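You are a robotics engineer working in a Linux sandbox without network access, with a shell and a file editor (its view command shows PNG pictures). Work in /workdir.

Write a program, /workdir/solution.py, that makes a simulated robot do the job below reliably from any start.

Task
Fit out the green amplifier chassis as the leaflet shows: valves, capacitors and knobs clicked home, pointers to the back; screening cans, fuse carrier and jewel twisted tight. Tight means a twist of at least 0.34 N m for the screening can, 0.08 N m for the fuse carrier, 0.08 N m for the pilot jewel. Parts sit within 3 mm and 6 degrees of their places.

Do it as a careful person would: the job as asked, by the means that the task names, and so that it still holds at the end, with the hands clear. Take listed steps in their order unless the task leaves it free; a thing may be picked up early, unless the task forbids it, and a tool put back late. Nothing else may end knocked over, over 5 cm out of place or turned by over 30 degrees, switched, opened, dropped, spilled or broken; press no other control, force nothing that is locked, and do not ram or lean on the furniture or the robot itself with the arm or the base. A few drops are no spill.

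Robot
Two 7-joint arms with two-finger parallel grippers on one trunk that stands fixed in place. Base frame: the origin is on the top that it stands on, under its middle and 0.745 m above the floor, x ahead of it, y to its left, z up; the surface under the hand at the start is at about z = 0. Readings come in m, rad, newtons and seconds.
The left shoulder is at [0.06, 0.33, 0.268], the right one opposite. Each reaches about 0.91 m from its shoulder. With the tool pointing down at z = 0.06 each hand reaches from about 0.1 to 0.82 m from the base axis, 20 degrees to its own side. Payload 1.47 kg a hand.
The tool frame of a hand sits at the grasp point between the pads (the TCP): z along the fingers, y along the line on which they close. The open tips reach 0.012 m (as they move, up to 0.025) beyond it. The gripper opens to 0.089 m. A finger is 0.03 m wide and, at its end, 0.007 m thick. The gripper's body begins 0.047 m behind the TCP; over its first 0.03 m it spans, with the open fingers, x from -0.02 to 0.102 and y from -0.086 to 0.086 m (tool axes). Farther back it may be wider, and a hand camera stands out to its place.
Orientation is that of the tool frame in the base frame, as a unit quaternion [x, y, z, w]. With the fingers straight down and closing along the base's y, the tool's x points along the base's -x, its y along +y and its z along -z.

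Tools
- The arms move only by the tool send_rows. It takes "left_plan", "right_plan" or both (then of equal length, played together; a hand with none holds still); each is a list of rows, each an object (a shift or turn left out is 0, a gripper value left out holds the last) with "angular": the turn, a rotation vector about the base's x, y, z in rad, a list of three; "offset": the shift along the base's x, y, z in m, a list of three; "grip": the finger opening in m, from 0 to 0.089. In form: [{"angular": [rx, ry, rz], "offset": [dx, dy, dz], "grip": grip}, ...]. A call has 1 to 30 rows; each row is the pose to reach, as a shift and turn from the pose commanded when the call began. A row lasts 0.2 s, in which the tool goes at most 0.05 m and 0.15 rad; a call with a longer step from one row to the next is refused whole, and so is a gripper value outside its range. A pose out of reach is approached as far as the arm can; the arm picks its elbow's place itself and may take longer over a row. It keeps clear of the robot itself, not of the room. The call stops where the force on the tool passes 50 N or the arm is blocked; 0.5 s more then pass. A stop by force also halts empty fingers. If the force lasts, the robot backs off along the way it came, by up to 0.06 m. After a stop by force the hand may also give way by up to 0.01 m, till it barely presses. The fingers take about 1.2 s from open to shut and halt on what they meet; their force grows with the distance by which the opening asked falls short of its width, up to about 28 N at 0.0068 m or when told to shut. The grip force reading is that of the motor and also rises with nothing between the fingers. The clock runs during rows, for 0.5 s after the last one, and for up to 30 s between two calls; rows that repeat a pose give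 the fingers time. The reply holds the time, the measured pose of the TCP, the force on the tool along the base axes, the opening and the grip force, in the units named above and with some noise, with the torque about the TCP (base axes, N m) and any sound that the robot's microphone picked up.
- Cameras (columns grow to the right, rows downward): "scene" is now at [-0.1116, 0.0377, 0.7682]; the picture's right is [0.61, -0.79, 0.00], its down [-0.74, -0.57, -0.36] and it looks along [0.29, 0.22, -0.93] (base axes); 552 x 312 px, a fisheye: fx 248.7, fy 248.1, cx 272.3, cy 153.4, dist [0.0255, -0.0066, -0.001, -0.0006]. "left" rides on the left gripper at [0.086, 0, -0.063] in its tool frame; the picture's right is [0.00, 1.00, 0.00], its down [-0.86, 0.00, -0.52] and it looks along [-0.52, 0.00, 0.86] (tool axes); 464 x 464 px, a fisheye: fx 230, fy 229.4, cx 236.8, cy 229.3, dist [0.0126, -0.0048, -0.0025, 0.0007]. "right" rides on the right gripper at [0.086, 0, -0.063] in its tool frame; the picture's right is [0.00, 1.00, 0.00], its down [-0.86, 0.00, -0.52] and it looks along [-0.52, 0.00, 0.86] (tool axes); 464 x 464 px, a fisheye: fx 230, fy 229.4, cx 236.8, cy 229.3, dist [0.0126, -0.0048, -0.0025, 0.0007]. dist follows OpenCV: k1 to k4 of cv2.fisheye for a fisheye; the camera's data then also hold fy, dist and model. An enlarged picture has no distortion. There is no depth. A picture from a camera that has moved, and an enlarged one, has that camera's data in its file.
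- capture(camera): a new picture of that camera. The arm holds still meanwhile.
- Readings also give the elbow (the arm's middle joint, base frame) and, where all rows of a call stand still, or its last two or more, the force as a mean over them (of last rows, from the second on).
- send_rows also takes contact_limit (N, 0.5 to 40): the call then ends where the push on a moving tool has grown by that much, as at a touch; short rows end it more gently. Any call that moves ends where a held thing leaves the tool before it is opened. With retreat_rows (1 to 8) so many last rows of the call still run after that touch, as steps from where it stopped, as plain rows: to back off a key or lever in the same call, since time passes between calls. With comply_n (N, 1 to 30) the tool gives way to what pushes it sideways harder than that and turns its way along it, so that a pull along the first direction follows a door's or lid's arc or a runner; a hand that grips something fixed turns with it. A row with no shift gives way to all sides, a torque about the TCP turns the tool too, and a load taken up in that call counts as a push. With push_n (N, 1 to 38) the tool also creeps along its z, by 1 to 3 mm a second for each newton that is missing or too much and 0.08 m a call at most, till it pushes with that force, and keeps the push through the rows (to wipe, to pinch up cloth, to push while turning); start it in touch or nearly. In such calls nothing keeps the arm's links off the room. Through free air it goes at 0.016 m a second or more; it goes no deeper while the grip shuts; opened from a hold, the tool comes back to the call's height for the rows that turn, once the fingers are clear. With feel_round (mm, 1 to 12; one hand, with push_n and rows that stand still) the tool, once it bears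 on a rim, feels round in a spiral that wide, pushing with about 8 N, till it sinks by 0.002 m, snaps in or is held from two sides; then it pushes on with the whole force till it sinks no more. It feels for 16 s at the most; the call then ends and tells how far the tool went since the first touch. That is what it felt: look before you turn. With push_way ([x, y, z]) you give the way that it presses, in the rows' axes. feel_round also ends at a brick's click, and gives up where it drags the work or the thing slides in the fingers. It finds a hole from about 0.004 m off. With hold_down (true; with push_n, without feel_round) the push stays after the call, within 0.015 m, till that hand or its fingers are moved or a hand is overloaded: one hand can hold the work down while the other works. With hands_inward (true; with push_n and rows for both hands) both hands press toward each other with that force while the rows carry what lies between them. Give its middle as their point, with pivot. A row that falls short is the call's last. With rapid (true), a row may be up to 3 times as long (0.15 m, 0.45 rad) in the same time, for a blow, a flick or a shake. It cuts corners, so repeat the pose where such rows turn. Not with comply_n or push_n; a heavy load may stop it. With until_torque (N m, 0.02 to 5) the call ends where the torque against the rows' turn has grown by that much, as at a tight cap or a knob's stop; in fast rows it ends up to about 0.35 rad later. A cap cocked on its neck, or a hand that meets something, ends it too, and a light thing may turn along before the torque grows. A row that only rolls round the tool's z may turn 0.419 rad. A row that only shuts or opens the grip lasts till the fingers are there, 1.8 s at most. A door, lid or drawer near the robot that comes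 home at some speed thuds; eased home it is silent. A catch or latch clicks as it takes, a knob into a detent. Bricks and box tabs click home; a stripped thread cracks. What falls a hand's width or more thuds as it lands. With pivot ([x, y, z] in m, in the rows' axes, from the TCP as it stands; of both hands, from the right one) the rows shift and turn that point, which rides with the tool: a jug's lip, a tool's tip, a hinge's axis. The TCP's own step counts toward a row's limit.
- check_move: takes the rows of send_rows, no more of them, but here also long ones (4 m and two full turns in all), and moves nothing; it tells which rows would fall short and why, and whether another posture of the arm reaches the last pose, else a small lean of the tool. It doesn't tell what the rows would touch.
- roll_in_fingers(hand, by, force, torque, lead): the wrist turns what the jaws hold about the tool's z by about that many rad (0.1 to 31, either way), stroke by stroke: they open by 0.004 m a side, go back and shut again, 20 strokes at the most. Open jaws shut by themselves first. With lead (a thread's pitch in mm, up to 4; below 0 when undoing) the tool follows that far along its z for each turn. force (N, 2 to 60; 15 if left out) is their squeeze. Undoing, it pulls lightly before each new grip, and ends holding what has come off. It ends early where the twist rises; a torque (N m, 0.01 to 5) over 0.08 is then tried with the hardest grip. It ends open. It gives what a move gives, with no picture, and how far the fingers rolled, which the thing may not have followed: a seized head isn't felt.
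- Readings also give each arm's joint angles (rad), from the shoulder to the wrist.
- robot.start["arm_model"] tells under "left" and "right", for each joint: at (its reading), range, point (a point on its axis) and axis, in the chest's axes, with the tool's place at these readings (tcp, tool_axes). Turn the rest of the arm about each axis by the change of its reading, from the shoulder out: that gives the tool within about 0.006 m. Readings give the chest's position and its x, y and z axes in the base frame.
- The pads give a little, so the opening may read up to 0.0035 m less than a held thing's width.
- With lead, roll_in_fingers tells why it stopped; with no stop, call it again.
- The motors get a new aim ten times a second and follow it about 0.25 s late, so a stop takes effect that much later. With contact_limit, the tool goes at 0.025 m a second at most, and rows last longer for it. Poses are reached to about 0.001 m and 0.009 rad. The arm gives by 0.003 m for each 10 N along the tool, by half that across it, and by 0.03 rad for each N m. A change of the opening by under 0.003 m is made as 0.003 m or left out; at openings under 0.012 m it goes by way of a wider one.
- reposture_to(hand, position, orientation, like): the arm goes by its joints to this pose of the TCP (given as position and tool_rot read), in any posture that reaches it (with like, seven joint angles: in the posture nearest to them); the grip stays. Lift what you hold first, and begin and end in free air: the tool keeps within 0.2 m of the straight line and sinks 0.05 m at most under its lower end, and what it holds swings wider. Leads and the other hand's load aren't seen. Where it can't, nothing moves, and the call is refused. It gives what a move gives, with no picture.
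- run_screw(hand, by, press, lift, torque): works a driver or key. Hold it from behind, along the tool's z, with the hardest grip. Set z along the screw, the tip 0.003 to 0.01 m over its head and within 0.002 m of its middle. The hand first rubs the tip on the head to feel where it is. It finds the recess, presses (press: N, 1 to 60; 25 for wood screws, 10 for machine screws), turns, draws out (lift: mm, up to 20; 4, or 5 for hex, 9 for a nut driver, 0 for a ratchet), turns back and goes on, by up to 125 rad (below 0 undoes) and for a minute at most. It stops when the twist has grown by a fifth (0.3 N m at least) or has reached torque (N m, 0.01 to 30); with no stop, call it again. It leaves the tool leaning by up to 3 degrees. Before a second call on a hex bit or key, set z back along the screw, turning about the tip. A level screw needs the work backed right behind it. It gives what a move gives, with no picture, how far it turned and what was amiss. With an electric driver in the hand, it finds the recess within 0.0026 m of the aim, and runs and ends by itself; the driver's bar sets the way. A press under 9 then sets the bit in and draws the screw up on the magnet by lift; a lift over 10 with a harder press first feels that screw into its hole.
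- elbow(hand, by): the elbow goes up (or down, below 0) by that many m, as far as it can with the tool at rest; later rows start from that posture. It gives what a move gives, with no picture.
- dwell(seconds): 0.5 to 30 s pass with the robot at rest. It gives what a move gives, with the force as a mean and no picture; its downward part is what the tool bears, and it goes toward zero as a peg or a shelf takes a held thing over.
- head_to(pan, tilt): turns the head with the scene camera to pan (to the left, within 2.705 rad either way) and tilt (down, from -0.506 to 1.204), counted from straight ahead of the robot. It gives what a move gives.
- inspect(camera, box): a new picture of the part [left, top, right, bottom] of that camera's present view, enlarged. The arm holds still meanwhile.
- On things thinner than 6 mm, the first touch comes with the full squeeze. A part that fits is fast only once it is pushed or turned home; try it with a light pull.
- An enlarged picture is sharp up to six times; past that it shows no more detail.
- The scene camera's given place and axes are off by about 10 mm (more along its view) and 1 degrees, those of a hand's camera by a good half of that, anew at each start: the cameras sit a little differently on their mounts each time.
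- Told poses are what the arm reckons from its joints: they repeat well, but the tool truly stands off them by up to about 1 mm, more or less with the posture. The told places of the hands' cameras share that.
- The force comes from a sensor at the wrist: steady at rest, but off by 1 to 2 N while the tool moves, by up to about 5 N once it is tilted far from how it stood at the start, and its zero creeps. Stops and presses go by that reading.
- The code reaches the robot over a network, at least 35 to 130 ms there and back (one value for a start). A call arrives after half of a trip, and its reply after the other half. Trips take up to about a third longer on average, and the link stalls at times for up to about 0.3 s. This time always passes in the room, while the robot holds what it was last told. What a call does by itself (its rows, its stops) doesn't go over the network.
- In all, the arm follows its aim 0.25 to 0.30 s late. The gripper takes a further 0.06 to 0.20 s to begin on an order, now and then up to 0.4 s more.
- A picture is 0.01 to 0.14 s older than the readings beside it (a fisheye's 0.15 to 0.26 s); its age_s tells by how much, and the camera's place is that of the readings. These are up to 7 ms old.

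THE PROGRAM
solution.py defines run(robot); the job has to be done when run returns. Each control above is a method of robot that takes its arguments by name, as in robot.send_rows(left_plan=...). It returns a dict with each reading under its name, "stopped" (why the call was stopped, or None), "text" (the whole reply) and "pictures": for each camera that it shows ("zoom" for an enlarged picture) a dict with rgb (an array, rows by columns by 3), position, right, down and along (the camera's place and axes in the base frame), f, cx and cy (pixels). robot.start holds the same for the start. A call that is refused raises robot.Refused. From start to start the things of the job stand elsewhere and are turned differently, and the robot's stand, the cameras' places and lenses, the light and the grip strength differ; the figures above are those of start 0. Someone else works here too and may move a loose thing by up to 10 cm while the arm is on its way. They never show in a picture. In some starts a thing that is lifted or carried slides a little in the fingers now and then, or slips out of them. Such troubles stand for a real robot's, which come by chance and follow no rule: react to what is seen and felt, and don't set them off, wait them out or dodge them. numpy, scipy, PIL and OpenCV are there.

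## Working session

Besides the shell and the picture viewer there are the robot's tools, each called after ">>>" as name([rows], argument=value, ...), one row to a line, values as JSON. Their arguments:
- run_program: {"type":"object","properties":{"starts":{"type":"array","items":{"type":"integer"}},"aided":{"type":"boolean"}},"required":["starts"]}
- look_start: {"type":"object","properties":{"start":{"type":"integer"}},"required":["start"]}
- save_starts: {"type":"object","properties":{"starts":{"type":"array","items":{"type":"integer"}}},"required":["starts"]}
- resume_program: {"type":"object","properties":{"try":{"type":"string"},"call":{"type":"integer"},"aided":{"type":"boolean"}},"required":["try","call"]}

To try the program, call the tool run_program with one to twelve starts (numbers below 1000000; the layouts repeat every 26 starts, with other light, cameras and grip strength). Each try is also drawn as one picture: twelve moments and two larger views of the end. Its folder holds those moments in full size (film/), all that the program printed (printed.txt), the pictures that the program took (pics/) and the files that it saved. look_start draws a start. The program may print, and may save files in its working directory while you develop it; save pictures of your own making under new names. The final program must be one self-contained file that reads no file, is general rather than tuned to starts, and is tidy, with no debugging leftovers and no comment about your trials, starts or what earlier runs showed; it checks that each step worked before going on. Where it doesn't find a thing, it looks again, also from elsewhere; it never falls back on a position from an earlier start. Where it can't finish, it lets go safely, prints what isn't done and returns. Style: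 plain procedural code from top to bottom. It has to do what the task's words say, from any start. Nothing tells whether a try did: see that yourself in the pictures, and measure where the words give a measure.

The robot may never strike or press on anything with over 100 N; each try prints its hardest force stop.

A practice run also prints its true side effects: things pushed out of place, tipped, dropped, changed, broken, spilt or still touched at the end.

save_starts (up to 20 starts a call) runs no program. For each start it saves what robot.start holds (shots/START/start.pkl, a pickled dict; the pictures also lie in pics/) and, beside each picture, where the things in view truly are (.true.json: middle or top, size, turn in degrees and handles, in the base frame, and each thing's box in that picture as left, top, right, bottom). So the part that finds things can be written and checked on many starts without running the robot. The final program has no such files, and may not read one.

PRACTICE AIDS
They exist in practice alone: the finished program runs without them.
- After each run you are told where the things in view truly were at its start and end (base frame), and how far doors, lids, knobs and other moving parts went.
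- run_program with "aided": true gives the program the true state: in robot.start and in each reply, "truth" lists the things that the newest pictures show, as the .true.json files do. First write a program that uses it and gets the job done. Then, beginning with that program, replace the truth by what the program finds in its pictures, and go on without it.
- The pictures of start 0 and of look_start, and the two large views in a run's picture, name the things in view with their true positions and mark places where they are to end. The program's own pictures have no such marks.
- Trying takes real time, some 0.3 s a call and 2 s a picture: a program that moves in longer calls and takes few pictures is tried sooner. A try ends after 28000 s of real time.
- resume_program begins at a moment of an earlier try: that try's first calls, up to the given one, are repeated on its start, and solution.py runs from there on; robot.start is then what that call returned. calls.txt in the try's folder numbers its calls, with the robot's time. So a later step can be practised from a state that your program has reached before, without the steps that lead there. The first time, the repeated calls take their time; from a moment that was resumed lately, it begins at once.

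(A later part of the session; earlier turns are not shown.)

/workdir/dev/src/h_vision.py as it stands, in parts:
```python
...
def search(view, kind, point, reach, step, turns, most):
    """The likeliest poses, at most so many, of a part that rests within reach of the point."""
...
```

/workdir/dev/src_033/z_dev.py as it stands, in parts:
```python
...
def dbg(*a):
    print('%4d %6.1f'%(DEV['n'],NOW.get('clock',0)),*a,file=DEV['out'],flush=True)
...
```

```bash
cd /workdir; python3 - <<'EOF'
import glob,re,collections
C=collections.defaultdict(collections.Counter); ex=[]
for f in sorted(glob.glob('runs/026_*/dbg.txt')+glob.glob('runs/03[023]_*/dbg.txt')):
    n=0;kind=None
    for l in open(f):
        if ' in hand ' in l: n+=1; kind=re.search(r'in hand ([a-z ]+) \[',l).group(1); last=l.split()[0]
        elif n and ('INSERT FAILED' in l): C[kind]['fail%d'%n]+=1; ex.append((f[5:16],last,kind,'fail',n)); n=0
        elif n and ('STEP' in l or 'gripped for' in l): 
            C[kind][n]+=1
            if n>1: ex.append((f[5:16],last,kind,n))
            n=0
    if n: C[kind][n]+=1
for k,c in C.items(): print(k,dict(c))
print(ex)
EOF
```

```text
knob {1: 187, 3: 2, 'fail6': 1}
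jewel {1: 45, 'fail6': 1, 2: 3}
fuse {1: 48, 'fail1': 2}
capacitor {1: 93, 6: 1, 4: 1, 'fail6': 4}
small valve {1: 144, 'fail1': 1}
can {1: 137, 2: 3, 'fail6': 14, 6: 1, 3: 1, 'fail3': 2, 'fail2': 6, 'fail4': 1, 'fail1': 1}
footed valve {1: 137, 'fail6': 2, 3: 1, 2: 4}
[('026_start26', '850', 'footed valve', 'fail', 6), ('026_start27', '772', 'footed valve', 3), ('026_start32', '621', 'can', 2), ('026_start43', '329', 'jewel', 'fail', 6), ('026_start43', '773', 'footed valve', 2), ('026_start44', '383', 'fuse', 'fail', 1), ('026_start44', '471', 'fuse', 'fail', 1), ('026_start44', '592', 'capacitor', 6), ('026_start44', '663', 'capacitor', 4), ('026_start44', '844', 'can', 'fail', 6), ('026_start44', '914', 'can', 6), ('026_start44', '1012', 'can', 'fail', 6), ('026_start44', '1058', 'can', 3), ('026_start44', '1147', 'footed valve', 'fail', 6), ('030_start29', '812', 'can', 'fail', 3), ('030_start29', '877', 'can', 'fail', 6), ('030_start29', '929', 'can', 'fail', 2), ('030_start29', '993', 'can', 'fail', 6), ('030_start29', '1058', 'can', 'fail', 6), ('030_start29', '1107', 'can', 'fail', 2), ('030_start29', '1156', 'can', 'fail', 2), ('030_start29', '1224', 'can', 'fail', 6), ('030_start29', '1292', 'can', 'fail', 6), ('030_start29', '1348', 'can', 'fail', 3), ('030_start29', '1414', 'can', 'fail', 6), ('030_start29', '1483', 'can', 'fail', 6), ('030_start29', '1535', 'can', 'fail', 2), ('030_start29', '1592', 'can', 'fail', 4), ('030_start29', '1657', 'can', 'fail', 6), ('030_start29', '1709', 'can', 'fail', 2), ('030_start29', '1761', 'can', 'fail', 2), ('030_start30', '386', 'jewel', 2), ('030_start33', '585', 'can', 'fail', 1), ('030_start45', '396', 'capacitor', 'fail', 6), ('030_start50', '574', 'can', 2), ('032_start37', '462', 'capacitor', 'fail', 6), ('032_start37',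 '545', 'capacitor', 'fail', 6), ('032_start52', '804', 'can', 'fail', 6), ('032_start53', '675', 'jewel', 2), ('032_start55', '579', 'can', 'fail', 6), ('032_start57', '790', 'footed valve', 2), ('032_start75', '448', 'knob', 3), ('032_start75', '722', 'can', 2), ('032_start75', '847', 'footed valve', 2), ('033_start37', '463', 'small valve', 'fail', 1), ('033_start37', '730', 'footed valve', 2), ('033_start53', '322', 'knob', 3), ('033_start59', '350', 'jewel', 2), ('033_start59', '641', 'can', 'fail', 6), ('033_start59', '721', 'can', 'fail', 6), ('033_start60', '394', 'knob', 'fail', 6), ('033_start65', '454', 'capacitor', 'fail', 6)]
```

```bash
cd /workdir; ls; ls dev/src; wc -l dev/src/*.py; cat dev/build.sh; cat dev/sub.py
```

```text
__pycache__
dev
pics
runs
shots
solution.py
start0
a_base.py
b_arm.py
c_world.py
d_motion.py
e_camera.py
f_bench.py
g_parts.py
h_vision.py
i_plan.py
j_stock.py
k_work.py
l_twist.py
m_main.py
z_dev.py
    71 dev/src/a_base.py
   101 dev/src/b_arm.py
   121 dev/src/c_world.py
   217 dev/src/d_motion.py
   109 dev/src/e_camera.py
   161 dev/src/f_bench.py
   100 dev/src/g_parts.py
   293 dev/src/h_vision.py
   279 dev/src/i_plan.py
   211 dev/src/j_stock.py
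   256 dev/src/k_work.py
    81 dev/src/l_twist.py
   143 dev/src/m_main.py
    63 dev/src/z_dev.py
  2206 total
#!/bin/bash
cd /workdir; cat dev/src/[a-y]_*.py dev/src/z_dev.py "$@" > solution.py; python3 -c "import ast;ast.parse(open('solution.py').read())"
def sub(f,a,b):
    p='/workdir/dev/src/'+f; s=open(p).read(); assert s.count(a)==1,(f,s.count(a),a[:60]); open(p,'w').write(s.replace(a,b))
def redef(f,name,new):
    import re
    p='/workdir/dev/src/'+f; s=open(p).read(); m=re.search(r'^def %s\(.*?(?=\n\n\n\S|\n*\Z)'%name,s,re.S|re.M); assert m,name
    open(p,'w').write(s[:m.start()]+new.strip('\n')+s[m.end():] if new.strip() else s[:m.start()]+s[m.end():].lstrip('\n'))
```

```bash
cd /workdir; cat dev/src/a_base.py dev/src/b_arm.py
```

```text
"""Fit out the green amplifier chassis.

The program finds the chassis, calibrates the hand cameras on its sockets and surveys the bench.
Then it takes the parts in the leaflet's order: it looks at each from close by, stands it up if it
lies, brings it over its place and pushes or twists it home. All lengths are in metres unless a
table says mm. The bench frame has its origin on the table under the middle of the chassis, x along
the row of sockets towards the small ones and y to the back.
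"""
import cv2
import numpy as np
from scipy.optimize import least_squares
from scipy.sparse.csgraph import dijkstra
from scipy.spatial.transform import Rotation

MM = 0.001
UP = np.array([0.0, 0.0, 1.0])
HANDS = ('left', 'right')
NOW = {}        # the robot and its latest readings
BENCH = {}      # the bench frame and the fixed solids round it
PARTS = []      # the parts as last seen, loose or fitted
HELD = {}       # hand -> the part in it, with its pose in the tool frame
MOUNTS = {}     # hand -> where its camera sits, and the correction to that
BARRED = []     # tool poses that the arm failed to reach or to work from
TRAIL = []      # the postures that the arms have swung through
RANDOM = np.random.default_rng(1)


# ---------------------------------------------------------------- geometry

def vec(*values):
    return np.array(values, float)


def unit(v):
    return v / np.maximum(np.linalg.norm(v, axis=-1, keepdims=True), 1e-12)


def turn(vector):
    return Rotation.from_rotvec(vector).as_matrix()


def turn_between(start, end):
    return Rotation.from_matrix(end @ start.T).as_rotvec()


def about_z(angle):
    c, s, o = np.cos(angle), np.sin(angle), np.zeros(np.shape(angle))
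    return np.stack([c, -s, o, s, c, o, o, o, o + 1], -1).reshape(np.shape(angle) + (3, 3))


def about_y(angle):
    c, s, o = np.cos(angle), np.sin(angle), np.zeros(np.shape(angle))
    return np.stack([c, o, s, o, o + 1, o, -s, o, c], -1).reshape(np.shape(angle) + (3, 3))


def frame(z, x=(1.0, 0.02, 0.01)):
    """Axes with this z, and with their x as near to the given one as can be."""
    z = unit(np.asarray(z, float))
    x = unit(x - z * np.dot(z, x))
    return np.stack([x, np.cross(z, x), z], -1)


def on_bench(x, y, z):
    """The base-frame point for bench coordinates in mm."""
    return BENCH['origin'] + BENCH['axes'] @ vec(x, y, z) * MM


def in_bench(points):
    return (points - BENCH['origin']) @ BENCH['axes'] / MM


# ---------------------------------------------------------------- the arms

UPPER_ARM, FOREARM, WRIST = vec(0.0525, 0, 0.293), vec(-0.0775, 0, 0.3425), vec(-0.076, 0, 0.2468)
SHOULDER = {'left': vec(0.06, 0.33, 0.268), 'right': vec(0.06, -0.33, 0.268)}
JOINT_SIGN = {'left': vec(-1, 1, -1, 1, -1, 1, -1), 'right': np.ones(7)}
JOINT_LOW = vec(-2.9, -1.9, -2.9, 0.05, -2.9, -1.5, -2.9)
JOINT_HIGH = vec(2.9, 1.9, 2.9, 3.05, 2.9, 2.4, 2.9)
JOINT_WEIGHT = vec(1, 1, 1, 1, 0.8, 0.8, 0.6)


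def forward(hand, joints):
    """Tool position and axes, elbow, wrist and the forearm's direction for one or many postures."""
    q = np.moveaxis(joints * JOINT_SIGN[hand], -1, 0)
    upper = about_z(q[0]) @ about_y(q[1]) @ about_z(q[2])
    fore = upper @ about_y(q[3])
    last = fore @ about_z(q[4]) @ about_y(q[5])
    elbow = SHOULDER[hand] + upper @ UPPER_ARM
    wrist = elbow + fore @ FOREARM
    return wrist + last @ WRIST, last @ about_z(q[6] + np.pi), elbow, wrist, fore[..., 2]


def within_limits(joints):
    return ((joints > JOINT_LOW) & (joints < JOINT_HIGH)).all(-1)


def postures(hand, position, axes, count=90):
    """The postures that reach a tool pose, sampled over the last joint."""
    q7 = np.tile(np.linspace(-2.85, 2.85, count), 2)
    last = axes @ about_z(-q7 - np.pi)
    span = position - last @ WRIST - SHOULDER[hand]
    a, b = np.linalg.norm(UPPER_ARM), np.linalg.norm(FOREARM)
    bend = ((span ** 2).sum(1) - a * a - b * b) / (2 * a * b)
    q4 = np.arccos(bend.clip(-1, 1)) + np.arctan2(*UPPER_ARM[::2]) - np.arctan2(*FOREARM[::2])
    local = about_y(-q4) @ UPPER_ARM + FOREARM
    u, v = (span * last[:, :, 0]).sum(1), (span * last[:, :, 2]).sum(1)
    share = local[:, 2] / np.hypot(u, v)
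    good = (np.abs(bend) < 0.985) & (np.abs(share) < 1)
    angle = np.arctan2(u, v) + np.repeat([1, -1], count) * np.arccos(share.clip(-1, 1))
    z = np.sin(angle)[:, None] * last[:, :, 0] + np.cos(angle)[:, None] * last[:, :, 2]
    x = (span - local[:, 2:] * z) / local[:, :1]
    fore = np.stack([x, np.cross(z, x), z], -1)
    y = np.einsum('nji,nj->ni', fore, last[:, :, 1])
    q5, q6 = np.arctan2(-y[:, 0], y[:, 1]), (2 - angle) % (2 * np.pi) - 2
    upper = fore @ about_y(-q4)
    found = []
    for s in (1, -1):
        q1 = np.arctan2(s * upper[:, 1, 2], s * upper[:, 0, 2])
        q3 = np.arctan2(s * upper[:, 2, 1], -s * upper[:, 2, 0])
        q = np.c_[q1, s * np.arccos(upper[:, 2, 2].clip(-1, 1)), q3, q4, q5, q6, q7] * JOINT_SIGN[hand]
        found.append(q[good & within_limits(q)])
    return np.vstack(found)


def awkwardness(hand, joints):
    """Low for a posture with the elbow up and the joints well inside their ranges."""
    room = np.minimum(joints - JOINT_LOW, JOINT_HIGH - joints)
    return (4 * (0.57 - forward(hand, joints)[2][..., 2]) + 0.15 * joints[..., 2] ** 2
            + 0.12 * joints[..., 4] ** 2 + 0.05 * joints[..., 0] ** 2 + 2 * (0.2 - room).clip(0).sum(-1))


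def follow(hand, joints, position, axes):
    """The posture in which the arm arrives when rows lead it to a pose nearby, or None."""
    for _ in range(25):
        p, r = forward(hand, joints + np.vstack([np.zeros(7), 1e-5 * np.eye(7)]))[:2]
        error = np.r_[position - p[0], 0.3 * turn_between(r[0], axes)]
        if np.linalg.norm(error) < 3e-4:
            return joints if within_limits(joints) else None
        spin = (r[1:] @ r[0].T)[:, [2, 0, 1], [1, 2, 0]]
        slope = np.c_[p[1:] - p[0], 0.3 * spin].T / 1e-5
        step = slope.T @ np.linalg.solve(slope @ slope.T + 1e-4 * np.eye(6), error)
        joints = joints + step * min(1.0, 0.25 / np.abs(step).max())
    return None


def fingertip(gap):
    """How far the fingertips reach beyond the TCP at this opening."""
    return np.sqrt(0.055 ** 2 - (gap / 2 - 0.0089) ** 2) - 0.030


def hand_balls(gap):
    """The gripper as balls (x, y, z, radius) in the tool frame."""
    tip, half = fingertip(gap) / MM, gap / 2 / MM
    balls = [(0, 0, -130, 39), (0, 0, -165, 42), (-44, 0, -100, 24), (88, 0, -83, 27), (55, 0, -112, 14)]
    for s in (1, -1):
        balls += [(x, s * (half + y), tip, 0) for x in (-15, -5, 5, 15) for y in (0, 6)]
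        balls += [(x, s * (half + 3.5), tip - z, 3.5) for x in (-11.5, 11.5) for z in (7, 16, 26, 38)]
        balls += [(x, s * (half + 5.5), tip - z, 5.5) for x in (-4, 4) for z in (14, 25)]
        balls += [(0, s * (half + 10), -20, 11), (0, s * (half + 20), -38, 14), (0, s * (half + 30), -57, 16),
                  (0, s * 32, -70, 24), (0, s * 11, -70, 24), (0, s * 24, -100, 31), (0, s * 40, -165, 18)]
    return np.array(balls) * MM


def arm_balls(hand, joints):
    """The arm from the flange back to the elbow, as centres (..., n, 3) and radii."""
    position, axes, elbow, wrist, along = forward(hand, joints)
    centres = [position - back * axes[..., 2] for back in (0.205, 0.25)]
    centres += [wrist - back * along for back in (0, 0.07, 0.14, 0.21, 0.28)]
    centres += [elbow, elbow + 0.25 * (SHOULDER[hand] - elbow)]
    return np.stack(centres, -2), vec(50, 55, 70, 62, 56, 58, 66, 82, 68) * MM
```

```bash
cd /workdir; cat dev/src/c_world.py dev/src/d_motion.py
```

```text
# ---------------------------------------------------------------- the room

BOARD_TOP = 12
BOXES = {                                   # bench mm: x, y and z from and to
    'board': (-401, 400, -160, 120, 0, BOARD_TOP),
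    'label': (-381, -271, -158, -137, 0, BOARD_TOP + 0.1),
    'chassis': (-160, 160, -85, 85, 0, 62),
    'transformer': (-151, -80, 28, 83, 0, 124),
    'choke': (76, 138, 32, 79, 0, 112),
    'rack': (-322, -200, -105, 92, 0, 27),
    'block': (324, 365, -95, -53, 0, 32),
    'cloth': (-700, -446, -380, -64, 0, 60),
    'back wall': (-900, 1300, 398, 600, 0, 1500),
    'posters': (-900, 1300, 378, 600, 150, 1500),
    'behind the leaflet': (-215, 215, 325, 400, 0, 370),
    'side wall': (-900, -715, -600, 600, 0, 1500),
    'cabinet': (790, 1300, -100, 600, 0, 300),
}
PLACES = {                                  # bench mm: x, y, and the radius and top of the fitting there
    'knob': [(x, -62, 5, 77) for x in (128, 80, 32, -16)],
    'jewel': [(-73, -62, 10, 82)],
    'fuse': [(-129, -62, 9.5, 82)],
    'capacitor': [(-36, 52, 21.5, 80), (19, 52, 21.5, 80)],
    'small valve': [(x, -8, 11.5, 77) for x in (39, 85, 131)],
    'can': [(x, -8, 11.5, 77) for x in (39, 85, 131)],
    'footed valve': [(x, -8, 16.5, 77) for x in (-16, -71, -126)],
}
BROWN_SOCKET = PLACES['footed valve'][2]


def box(x0, x1, y0, y1, z0, z1):
    middle = on_bench((x0 + x1) / 2, (y0 + y1) / 2, (z0 + z1) / 2)
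    return middle, BENCH['axes'], vec(x1 - x0, y1 - y0, z1 - z0) * MM / 2


def rod(start, end, radius):
    return (start + end) / 2, frame(end - start), vec(radius, np.linalg.norm(end - start) / 2)


def leaflet(x, y, yaw, doubt):
    """The leaning leaflet, shifted and turned from its usual stand, and widened by the doubt in that."""
    axes = about_z(BENCH['yaw'] + yaw) @ turn([-0.51, 0, 0])
    return on_bench(x, 183 + y, 0) + axes @ vec(0, 0, 150) * MM, axes, vec(210 + doubt, 2, 165) * MM


def set_bench(origin, yaw):
    """Lay the fixed solids out round the chassis. A solid is its middle, its axes and its half sizes."""
    BENCH.update(origin=origin, yaw=yaw, axes=about_z(yaw))
    solids = {name: box(*limits) for name, limits in BOXES.items()}
    for x, y, radius, top in {place for places in PLACES.values() for place in places}:
        solids[x, y] = rod(on_bench(x, y, 60), on_bench(x, y, top), radius * MM)
    solids['leaflet'] = leaflet(0, -30, 0, 100)
    solids['pole foot'] = rod(vec(0, 0, 0), vec(0, 0, 0.04), 0.053)
    solids['pole neck'] = rod(vec(0, 0, 0), vec(0, 0, 0.12), 0.042)
    solids['bracket'] = (vec(-0.022, 0.003, 0.115), np.eye(3), vec(0.116, 0.037, 0.022))
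    solids['pole'] = rod(vec(0.01, 0.005, 0.1), vec(-0.03, 0.005, 0.7), 0.035)
    solids['head'] = rod(vec(-0.06, 0, 0.66), vec(-0.06, 0, 0.9), 0.12)
    for hand, top in SHOULDER.items():
        solids[hand, 'foot'] = rod(top * (1, 1, 0), top * (1, 1, 0.06), 0.064)
        solids[hand, 'column'] = rod(top * (1, 1, 0), top, 0.056)
        solids[hand, 'shoulder'] = rod(top - 0.075 * UP, top + 0.07 * UP, 0.103)
    BENCH['solids'] = solids


def distance(points, solid):
    middle, axes, half = solid
    x, y, z = np.abs(axes.T @ (points - middle).T)
    x, y = (x - half[0], y - half[1]) if len(half) == 3 else (np.hypot(x, y) - half[0], -1.0)
    z = z - half[-1]
    outside = np.sqrt(np.maximum(x, 0) ** 2 + np.maximum(y, 0) ** 2 + np.maximum(z, 0) ** 2)
    return outside + np.minimum(np.maximum(np.maximum(x, y), z), 0)


def clearance(centres, radii, solids, far=0.04):
    """The room between sets of balls (..., n, 3) and the table or the solids, up to far."""
    flat = centres.reshape(-1, 3)
    radius = np.broadcast_to(radii, centres.shape[:-1]).ravel()
    room = np.minimum(flat[:, 2] - radius, far)
    low, high = (np.ascontiguousarray(flat.T) + side * (radius + far) for side in (-1, 1))
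    middles, axes, halves = (np.array(values) for values in zip(*[(m, a, (h[0], h[-2], h[-1])) for m, a, h in solids]))
    extents = (np.abs(axes) * halves[:, None]).sum(-1)
    starts, ends = middles - extents, middles + extents
    for k in np.flatnonzero(((low.min(1) < ends) & (high.max(1) > starts)).all(1)):
        near = np.flatnonzero(((low < ends[k, :, None]) & (high > starts[k, :, None])).all(0))
        if len(near):
            room[near] = np.minimum(room[near], distance(flat[near], solids[k]) - radius[near])
    return room.reshape(centres.shape[:-1]).min(-1)


def room_for(positions, axes, balls, solids):
    """The clearance of balls in the tool frame, for tool poses."""
    return clearance(positions[..., None, :] + balls[:, :3] @ np.swapaxes(axes, -1, -2), balls[:, 3], solids, 0.015)


def obstacles(hand, but=()):
    """All that this hand must keep clear of, the other arm included."""
    other = HANDS[hand == 'left']
    position, axes, elbow, wrist, _ = forward(other, joints_of(other))
    solids = [solid for name, solid in BENCH['solids'].items() if not any(name is b or name == b for b in but)]
    solids += [rod(position + 0.03 * axes[:, 2], position - 0.3 * axes[:, 2], 0.11),
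               rod(wrist, elbow, 0.11), rod(elbow, SHOULDER[other], 0.085)]
    return solids + [solid for part in PARTS if not any(part is b for b in but) for solid in part_solids(part)]


def all_balls(hand, joints, balls):
    """The balls at the tool and then those of the arm, for postures (n, 7): centres and radii."""
    position, axes = forward(hand, joints)[:2]
    on_arm, radii = arm_balls(hand, joints)
    at_tool = position[:, None] + balls[:, :3] @ axes.transpose(0, 2, 1)
    return np.concatenate([at_tool, on_arm], 1), np.r_[balls[:, 3], radii]


def arm_room(hand, joints, balls, solids):
    """The clearance of the arm and of the balls at its tool, from the solids and from the upper arm."""
    centres, radii = all_balls(hand, joints, balls)
    outer, upper = centres[:, :-6] - SHOULDER[hand], centres[:, -2:-1] - SHOULDER[hand]
    share = ((outer * upper).sum(-1) / (upper ** 2).sum(-1)).clip(0, 1)
    own = np.linalg.norm(outer - share[..., None] * upper, axis=-1) - radii[:-6] - 0.065
    return np.minimum(clearance(centres, radii, solids), own.min(-1))


# ---------------------------------------------------------------- motion

PARKED = {'left': vec(-1.5, -0.2, 0, 1.9, 0, 1.4, 1.5), 'right': vec(0.2, -0.95, 0, 1.95, 0, 2.14, -1.9)}


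def call(name, **arguments):
    reply = getattr(NOW['robot'], name)(**arguments)
    NOW.update(reply)
    if 'passed its limit' in (reply.get('stopped') or ''):
        BENCH['doubted'] = True
    return reply


def joints_of(hand):
    return np.array(NOW[hand + '_joint angles'], float)


def pose_of(hand):
    return np.array(NOW[hand + '_position'], float), Rotation.from_quat(NOW[hand + '_tool_rot']).as_matrix()


def gap_of(hand):
    return NOW[hand + '_finger_gap']


def send(hand, rows, **options):
    return call('send_rows', **{hand + '_plan': rows}, **options)


def set_grip(hand, gap):
    return send(hand, [{'grip': float(gap)}])


def slide(hand, position, axes=None, step=0.035, **options):
    """Move the tool along a straight line. True if it got there."""
    while True:
        here, now = pose_of(hand)
        shift, spin = position - here, np.zeros(3) if axes is None else turn_between(now, axes)
        count = max(1, int(np.ceil(max(np.linalg.norm(shift) / step, np.linalg.norm(spin) / 0.13))))
        rows = [{'offset': (shift * k / count).tolist(), 'angular': (spin * k / count).tolist()}
                for k in range(1, min(count, 30) + 1)]
        stopped = send(hand, rows, **options)['stopped']
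        if stopped or count <= 30 or np.linalg.norm(pose_of(hand)[0] - here) < 0.01:
            return apart(pose_of(hand), (position, now if axes is None else axes)) < 0.003


def apart(one, other):
    """How far two tool poses are from each other, a radian counting as 5 cm."""
    return np.linalg.norm(one[0] - other[0]) + 0.05 * np.linalg.norm(turn_between(one[1], other[1]))


def tool_balls(hand):
    """The gripper as it is now, with the part that it holds."""
    balls = hand_balls(gap_of(hand))
    return np.vstack([balls, part_balls(HELD[hand])]) if hand in HELD else balls


def swing_is_clear(hand, start, end, balls, solids, margins):
    """Whether the straight way in joint space is clear, and stays near the tool's straight line."""
    share = np.linspace(0, 1, int(np.abs(end - start).max() / 0.035) + 3)[:, None]
    joints = start + share * (end - start)
    way = forward(hand, joints)[0]
    if np.linalg.norm(way - way[0] - share * (way[-1] - way[0]), axis=1).max() > 0.15:
        return False
    if way[:, 2].min() < min(way[0, 2], way[-1, 2]) - 0.035:
        return False
    gone = [np.linalg.norm(way - way[k], axis=1) + 0.1 * np.abs(joints - joints[k]).max(1) for k in (0, -1)]
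    needed = np.minimum(0.02, np.minimum(margins[0] + 0.1 * gone[0], margins[1] + 0.1 * gone[1]) - 0.003)
    return bool((arm_room(hand, joints, balls, solids) > needed).all())


def handy_postures(hand, start, goal):
    """Postures that are likely to help on the way: the last ones used, ones lifted off both ends, and
    upright ones in between."""
    found = TRAIL[-6:]
    for joints in (start, goal):
        position, axes = forward(hand, joints)[:2]
        inward = unit(SHOULDER[hand] - position) * (1, 1, 0)
        for shift in (0.07 * UP, 0.16 * UP, 0.1 * UP + 0.08 * inward, 0.1 * UP - 0.1 * inward, -0.1 * axes[:, 2]):
            found.append(follow(hand, joints, position + shift, axes))
    for share in (0, 0.25, 0.5, 0.75, 1):
        q = start + share * (goal - start)
        found += [vec(q[0] + q[2], lean, 0, bend, 0, np.pi - lean - bend, q[6])
                  for lean, bend in ((-0.1, 2.0), (-0.4, 2.1), (0.2, 1.6))]
        found += list(q + (0, -0.2, 0, -0.2, 0, 0, 0) + 0.4 * RANDOM.standard_normal((6, 7)))
    return [q for q in found if q is not None and within_limits(q)]


def explore(hand, start, goal, balls, solids):
    """Postures that link two ends by short, clear swings, found by growing a random tree from each."""
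    trees = [[(q, arm_room(hand, q[None], balls, solids)[0], [q])] for q in (start, goal)]

    def grow(tree, target):
        near, margin, way = min(tree, key=lambda node: (((node[0] - target) * JOINT_WEIGHT) ** 2).sum())
        while np.abs(target - near).max() > 1e-6:
            q = near + (target - near) * min(1, 0.3 / np.abs(target - near).max())
            room = arm_room(hand, q[None], balls, solids)[0]
            x, y, z = in_bench(forward(hand, q)[0])
            if (room < min(0.012, margin) or y < -350 or abs(x) > 600 or z > 600
                    or not swing_is_clear(hand, near, q, balls, solids, (margin, room))):
                return near, way, False
            near, margin, way = q, room, way + [q]
            tree.append((near, margin, way))
        return near, way, True

    for k in range(600):
        one, other = trees[k % 2], trees[1 - k % 2]
        target = one[RANDOM.integers(len(one))][0] + 0.5 * RANDOM.standard_normal(7)
        tip, way, _ = grow(one, target.clip(JOINT_LOW + 0.02, JOINT_HIGH - 0.02))
        _, rest, met = grow(other, tip)
        if met:
            return way[1:] + rest[1:-1]
    return []


def shortest_way(hand, nodes, balls, solids, least):
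    """The shortest chain of clear swings from the first posture to the second, by way of those of the
    others that have the least room; or None."""
    nodes = np.array(nodes)
    room = arm_room(hand, nodes, balls, solids)
    keep = np.r_[True, True, room[2:] > least]
    nodes, room = nodes[keep], room[keep]
    change = np.abs(nodes[:, None] - nodes) * JOINT_WEIGHT
    cost, checked = change.max(-1) + 0.15 * change.sum(-1) + 0.6, set()
    for _ in range(250 if least > 0 else 2000):
        total, before = dijkstra(cost, indices=1, return_predecessors=True)
        if not np.isfinite(total[0]):
            break
        way = [0]
        while way[-1] != 1:
            way.append(before[way[-1]])
        for a, b in zip(way, way[1:]):
            if (a, b) not in checked and not swing_is_clear(hand, nodes[a], nodes[b], balls, solids, room[[a, b]]):
                cost[a, b] = cost[b, a] = 0
                break
            checked.add((a, b))
        else:
            return list(nodes[way[1:]])
    return None


def find_way(hand, start, goal, balls, solids):
    """Postures to pass through on the way to the goal, the goal being the last; None if there is no way.
    A solid that is very near at either end counts as smaller, so that the others keep their margin."""
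    centres, radii = all_balls(hand, np.array([start, goal]), balls)
    rooms = [(distance(centres.reshape(-1, 3), solid) - np.tile(radii, 2)).min() for solid in solids]
    solids = [(middle, axes, half - max(0, 0.009 - room)) for (middle, axes, half), room in zip(solids, rooms)]
    return (shortest_way(hand, [start, goal] + handy_postures(hand, start, goal), balls, solids, 0.012)
            or shortest_way(hand, [start, goal] + explore(hand, start, goal, balls, solids), balls, solids, -1))


def swing(hand, joints, pose=None, halvings=4):
    """Move by the joints. A swing that the robot refuses is made in halves, and a short one by rows."""
    position, axes = pose or forward(hand, joints)[:2]
    TRAIL.append(joints)
    try:
        return not call('reposture_to', hand=hand, position=position.tolist(), like=joints.tolist(),
                        orientation=Rotation.from_matrix(axes).as_quat().tolist())['stopped']
    except NOW['robot'].Refused:
        start = joints_of(hand)
    if halvings and np.abs(joints - start).max() > 0.2:
        return swing(hand, (start + joints) / 2, None, halvings - 1) and swing(hand, joints, pose, halvings - 1)
    return apart(pose_of(hand), (position, axes)) < 0.1 and slide(hand, position, axes, step=0.02, contact_limit=10)


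def withdraw(hand):
    """If the tool stands close to something, slide it straight out to where it has more room."""
    (position, axes), balls, solids = pose_of(hand), tool_balls(hand), obstacles(hand)
    least, options = room_for(position, axes, balls, solids), []
    for direction in (UP, unit(UP - axes[:, 2]), -axes[:, 2]) if least < 0.01 else ():
        for length in (0.015, 0.03, 0.045, 0.065):
            way = position + np.linspace(0, length, 8)[:, None] * direction
            joints = follow(hand, joints_of(hand), way[-1], axes)
            if joints is not None and room_for(way, axes, balls, solids).min() > least - 0.0015:
                options.append((min(0.013, arm_room(hand, joints[None], balls, solids)[0]) - 0.02 * length, way[-1]))
    room, goal = max(options, key=lambda option: option[0], default=(-1, None))
    if room > least:
        slide(hand, goal, axes, step=0.015)


def travel(hand, goal, pose=None):
    """Take the arm through free air to a posture, and to the exact tool pose if one is given."""
    gap = gap_of(hand)
    for effort in range(3):
        withdraw(hand)
        way = find_way(hand, joints_of(hand), goal, tool_balls(hand), obstacles(hand))
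        if way is not None and all(swing(hand, q) for q in way[:-1]) and swing(hand, goal, pose):
            return True
        dbg('  travel failed', effort, 'no way' if way is None else len(way), joints_of(hand).round(2), goal.round(2))
        if gap_of(hand) < gap - 0.005:
            break
    return False


def take_turn(hand):
    """Park the other arm, so that this one has the bench to itself."""
    other = HANDS[hand == 'left']
    if np.linalg.norm(pose_of(other)[0] - forward(other, PARKED[other])[0]) > 0.02:
        travel(other, PARKED[other])


def best_posture(hand, position, axes, balls, solids, margin, near=None):
    """The easiest clear posture for a tool pose, with its cost; (None, inf) if there is none."""
    options = postures(hand, position, axes)
    if len(options):
        cost = awkwardness(hand, options)
        if near is not None:
            cost = cost + 0.3 * (np.abs(options - near) * JOINT_WEIGHT).max(1)
        order = np.argsort(cost)
        order = np.r_[order[:4], order[4:40:3]]
        room = arm_room(hand, options[order], balls, solids)
        cost = np.where(room > margin, cost[order] - 15 * room + 60 * (0.028 - room).clip(0), np.inf)
        if cost.min() < 5:
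            return options[order[cost.argmin()]], cost.min()
    return None, np.inf
```

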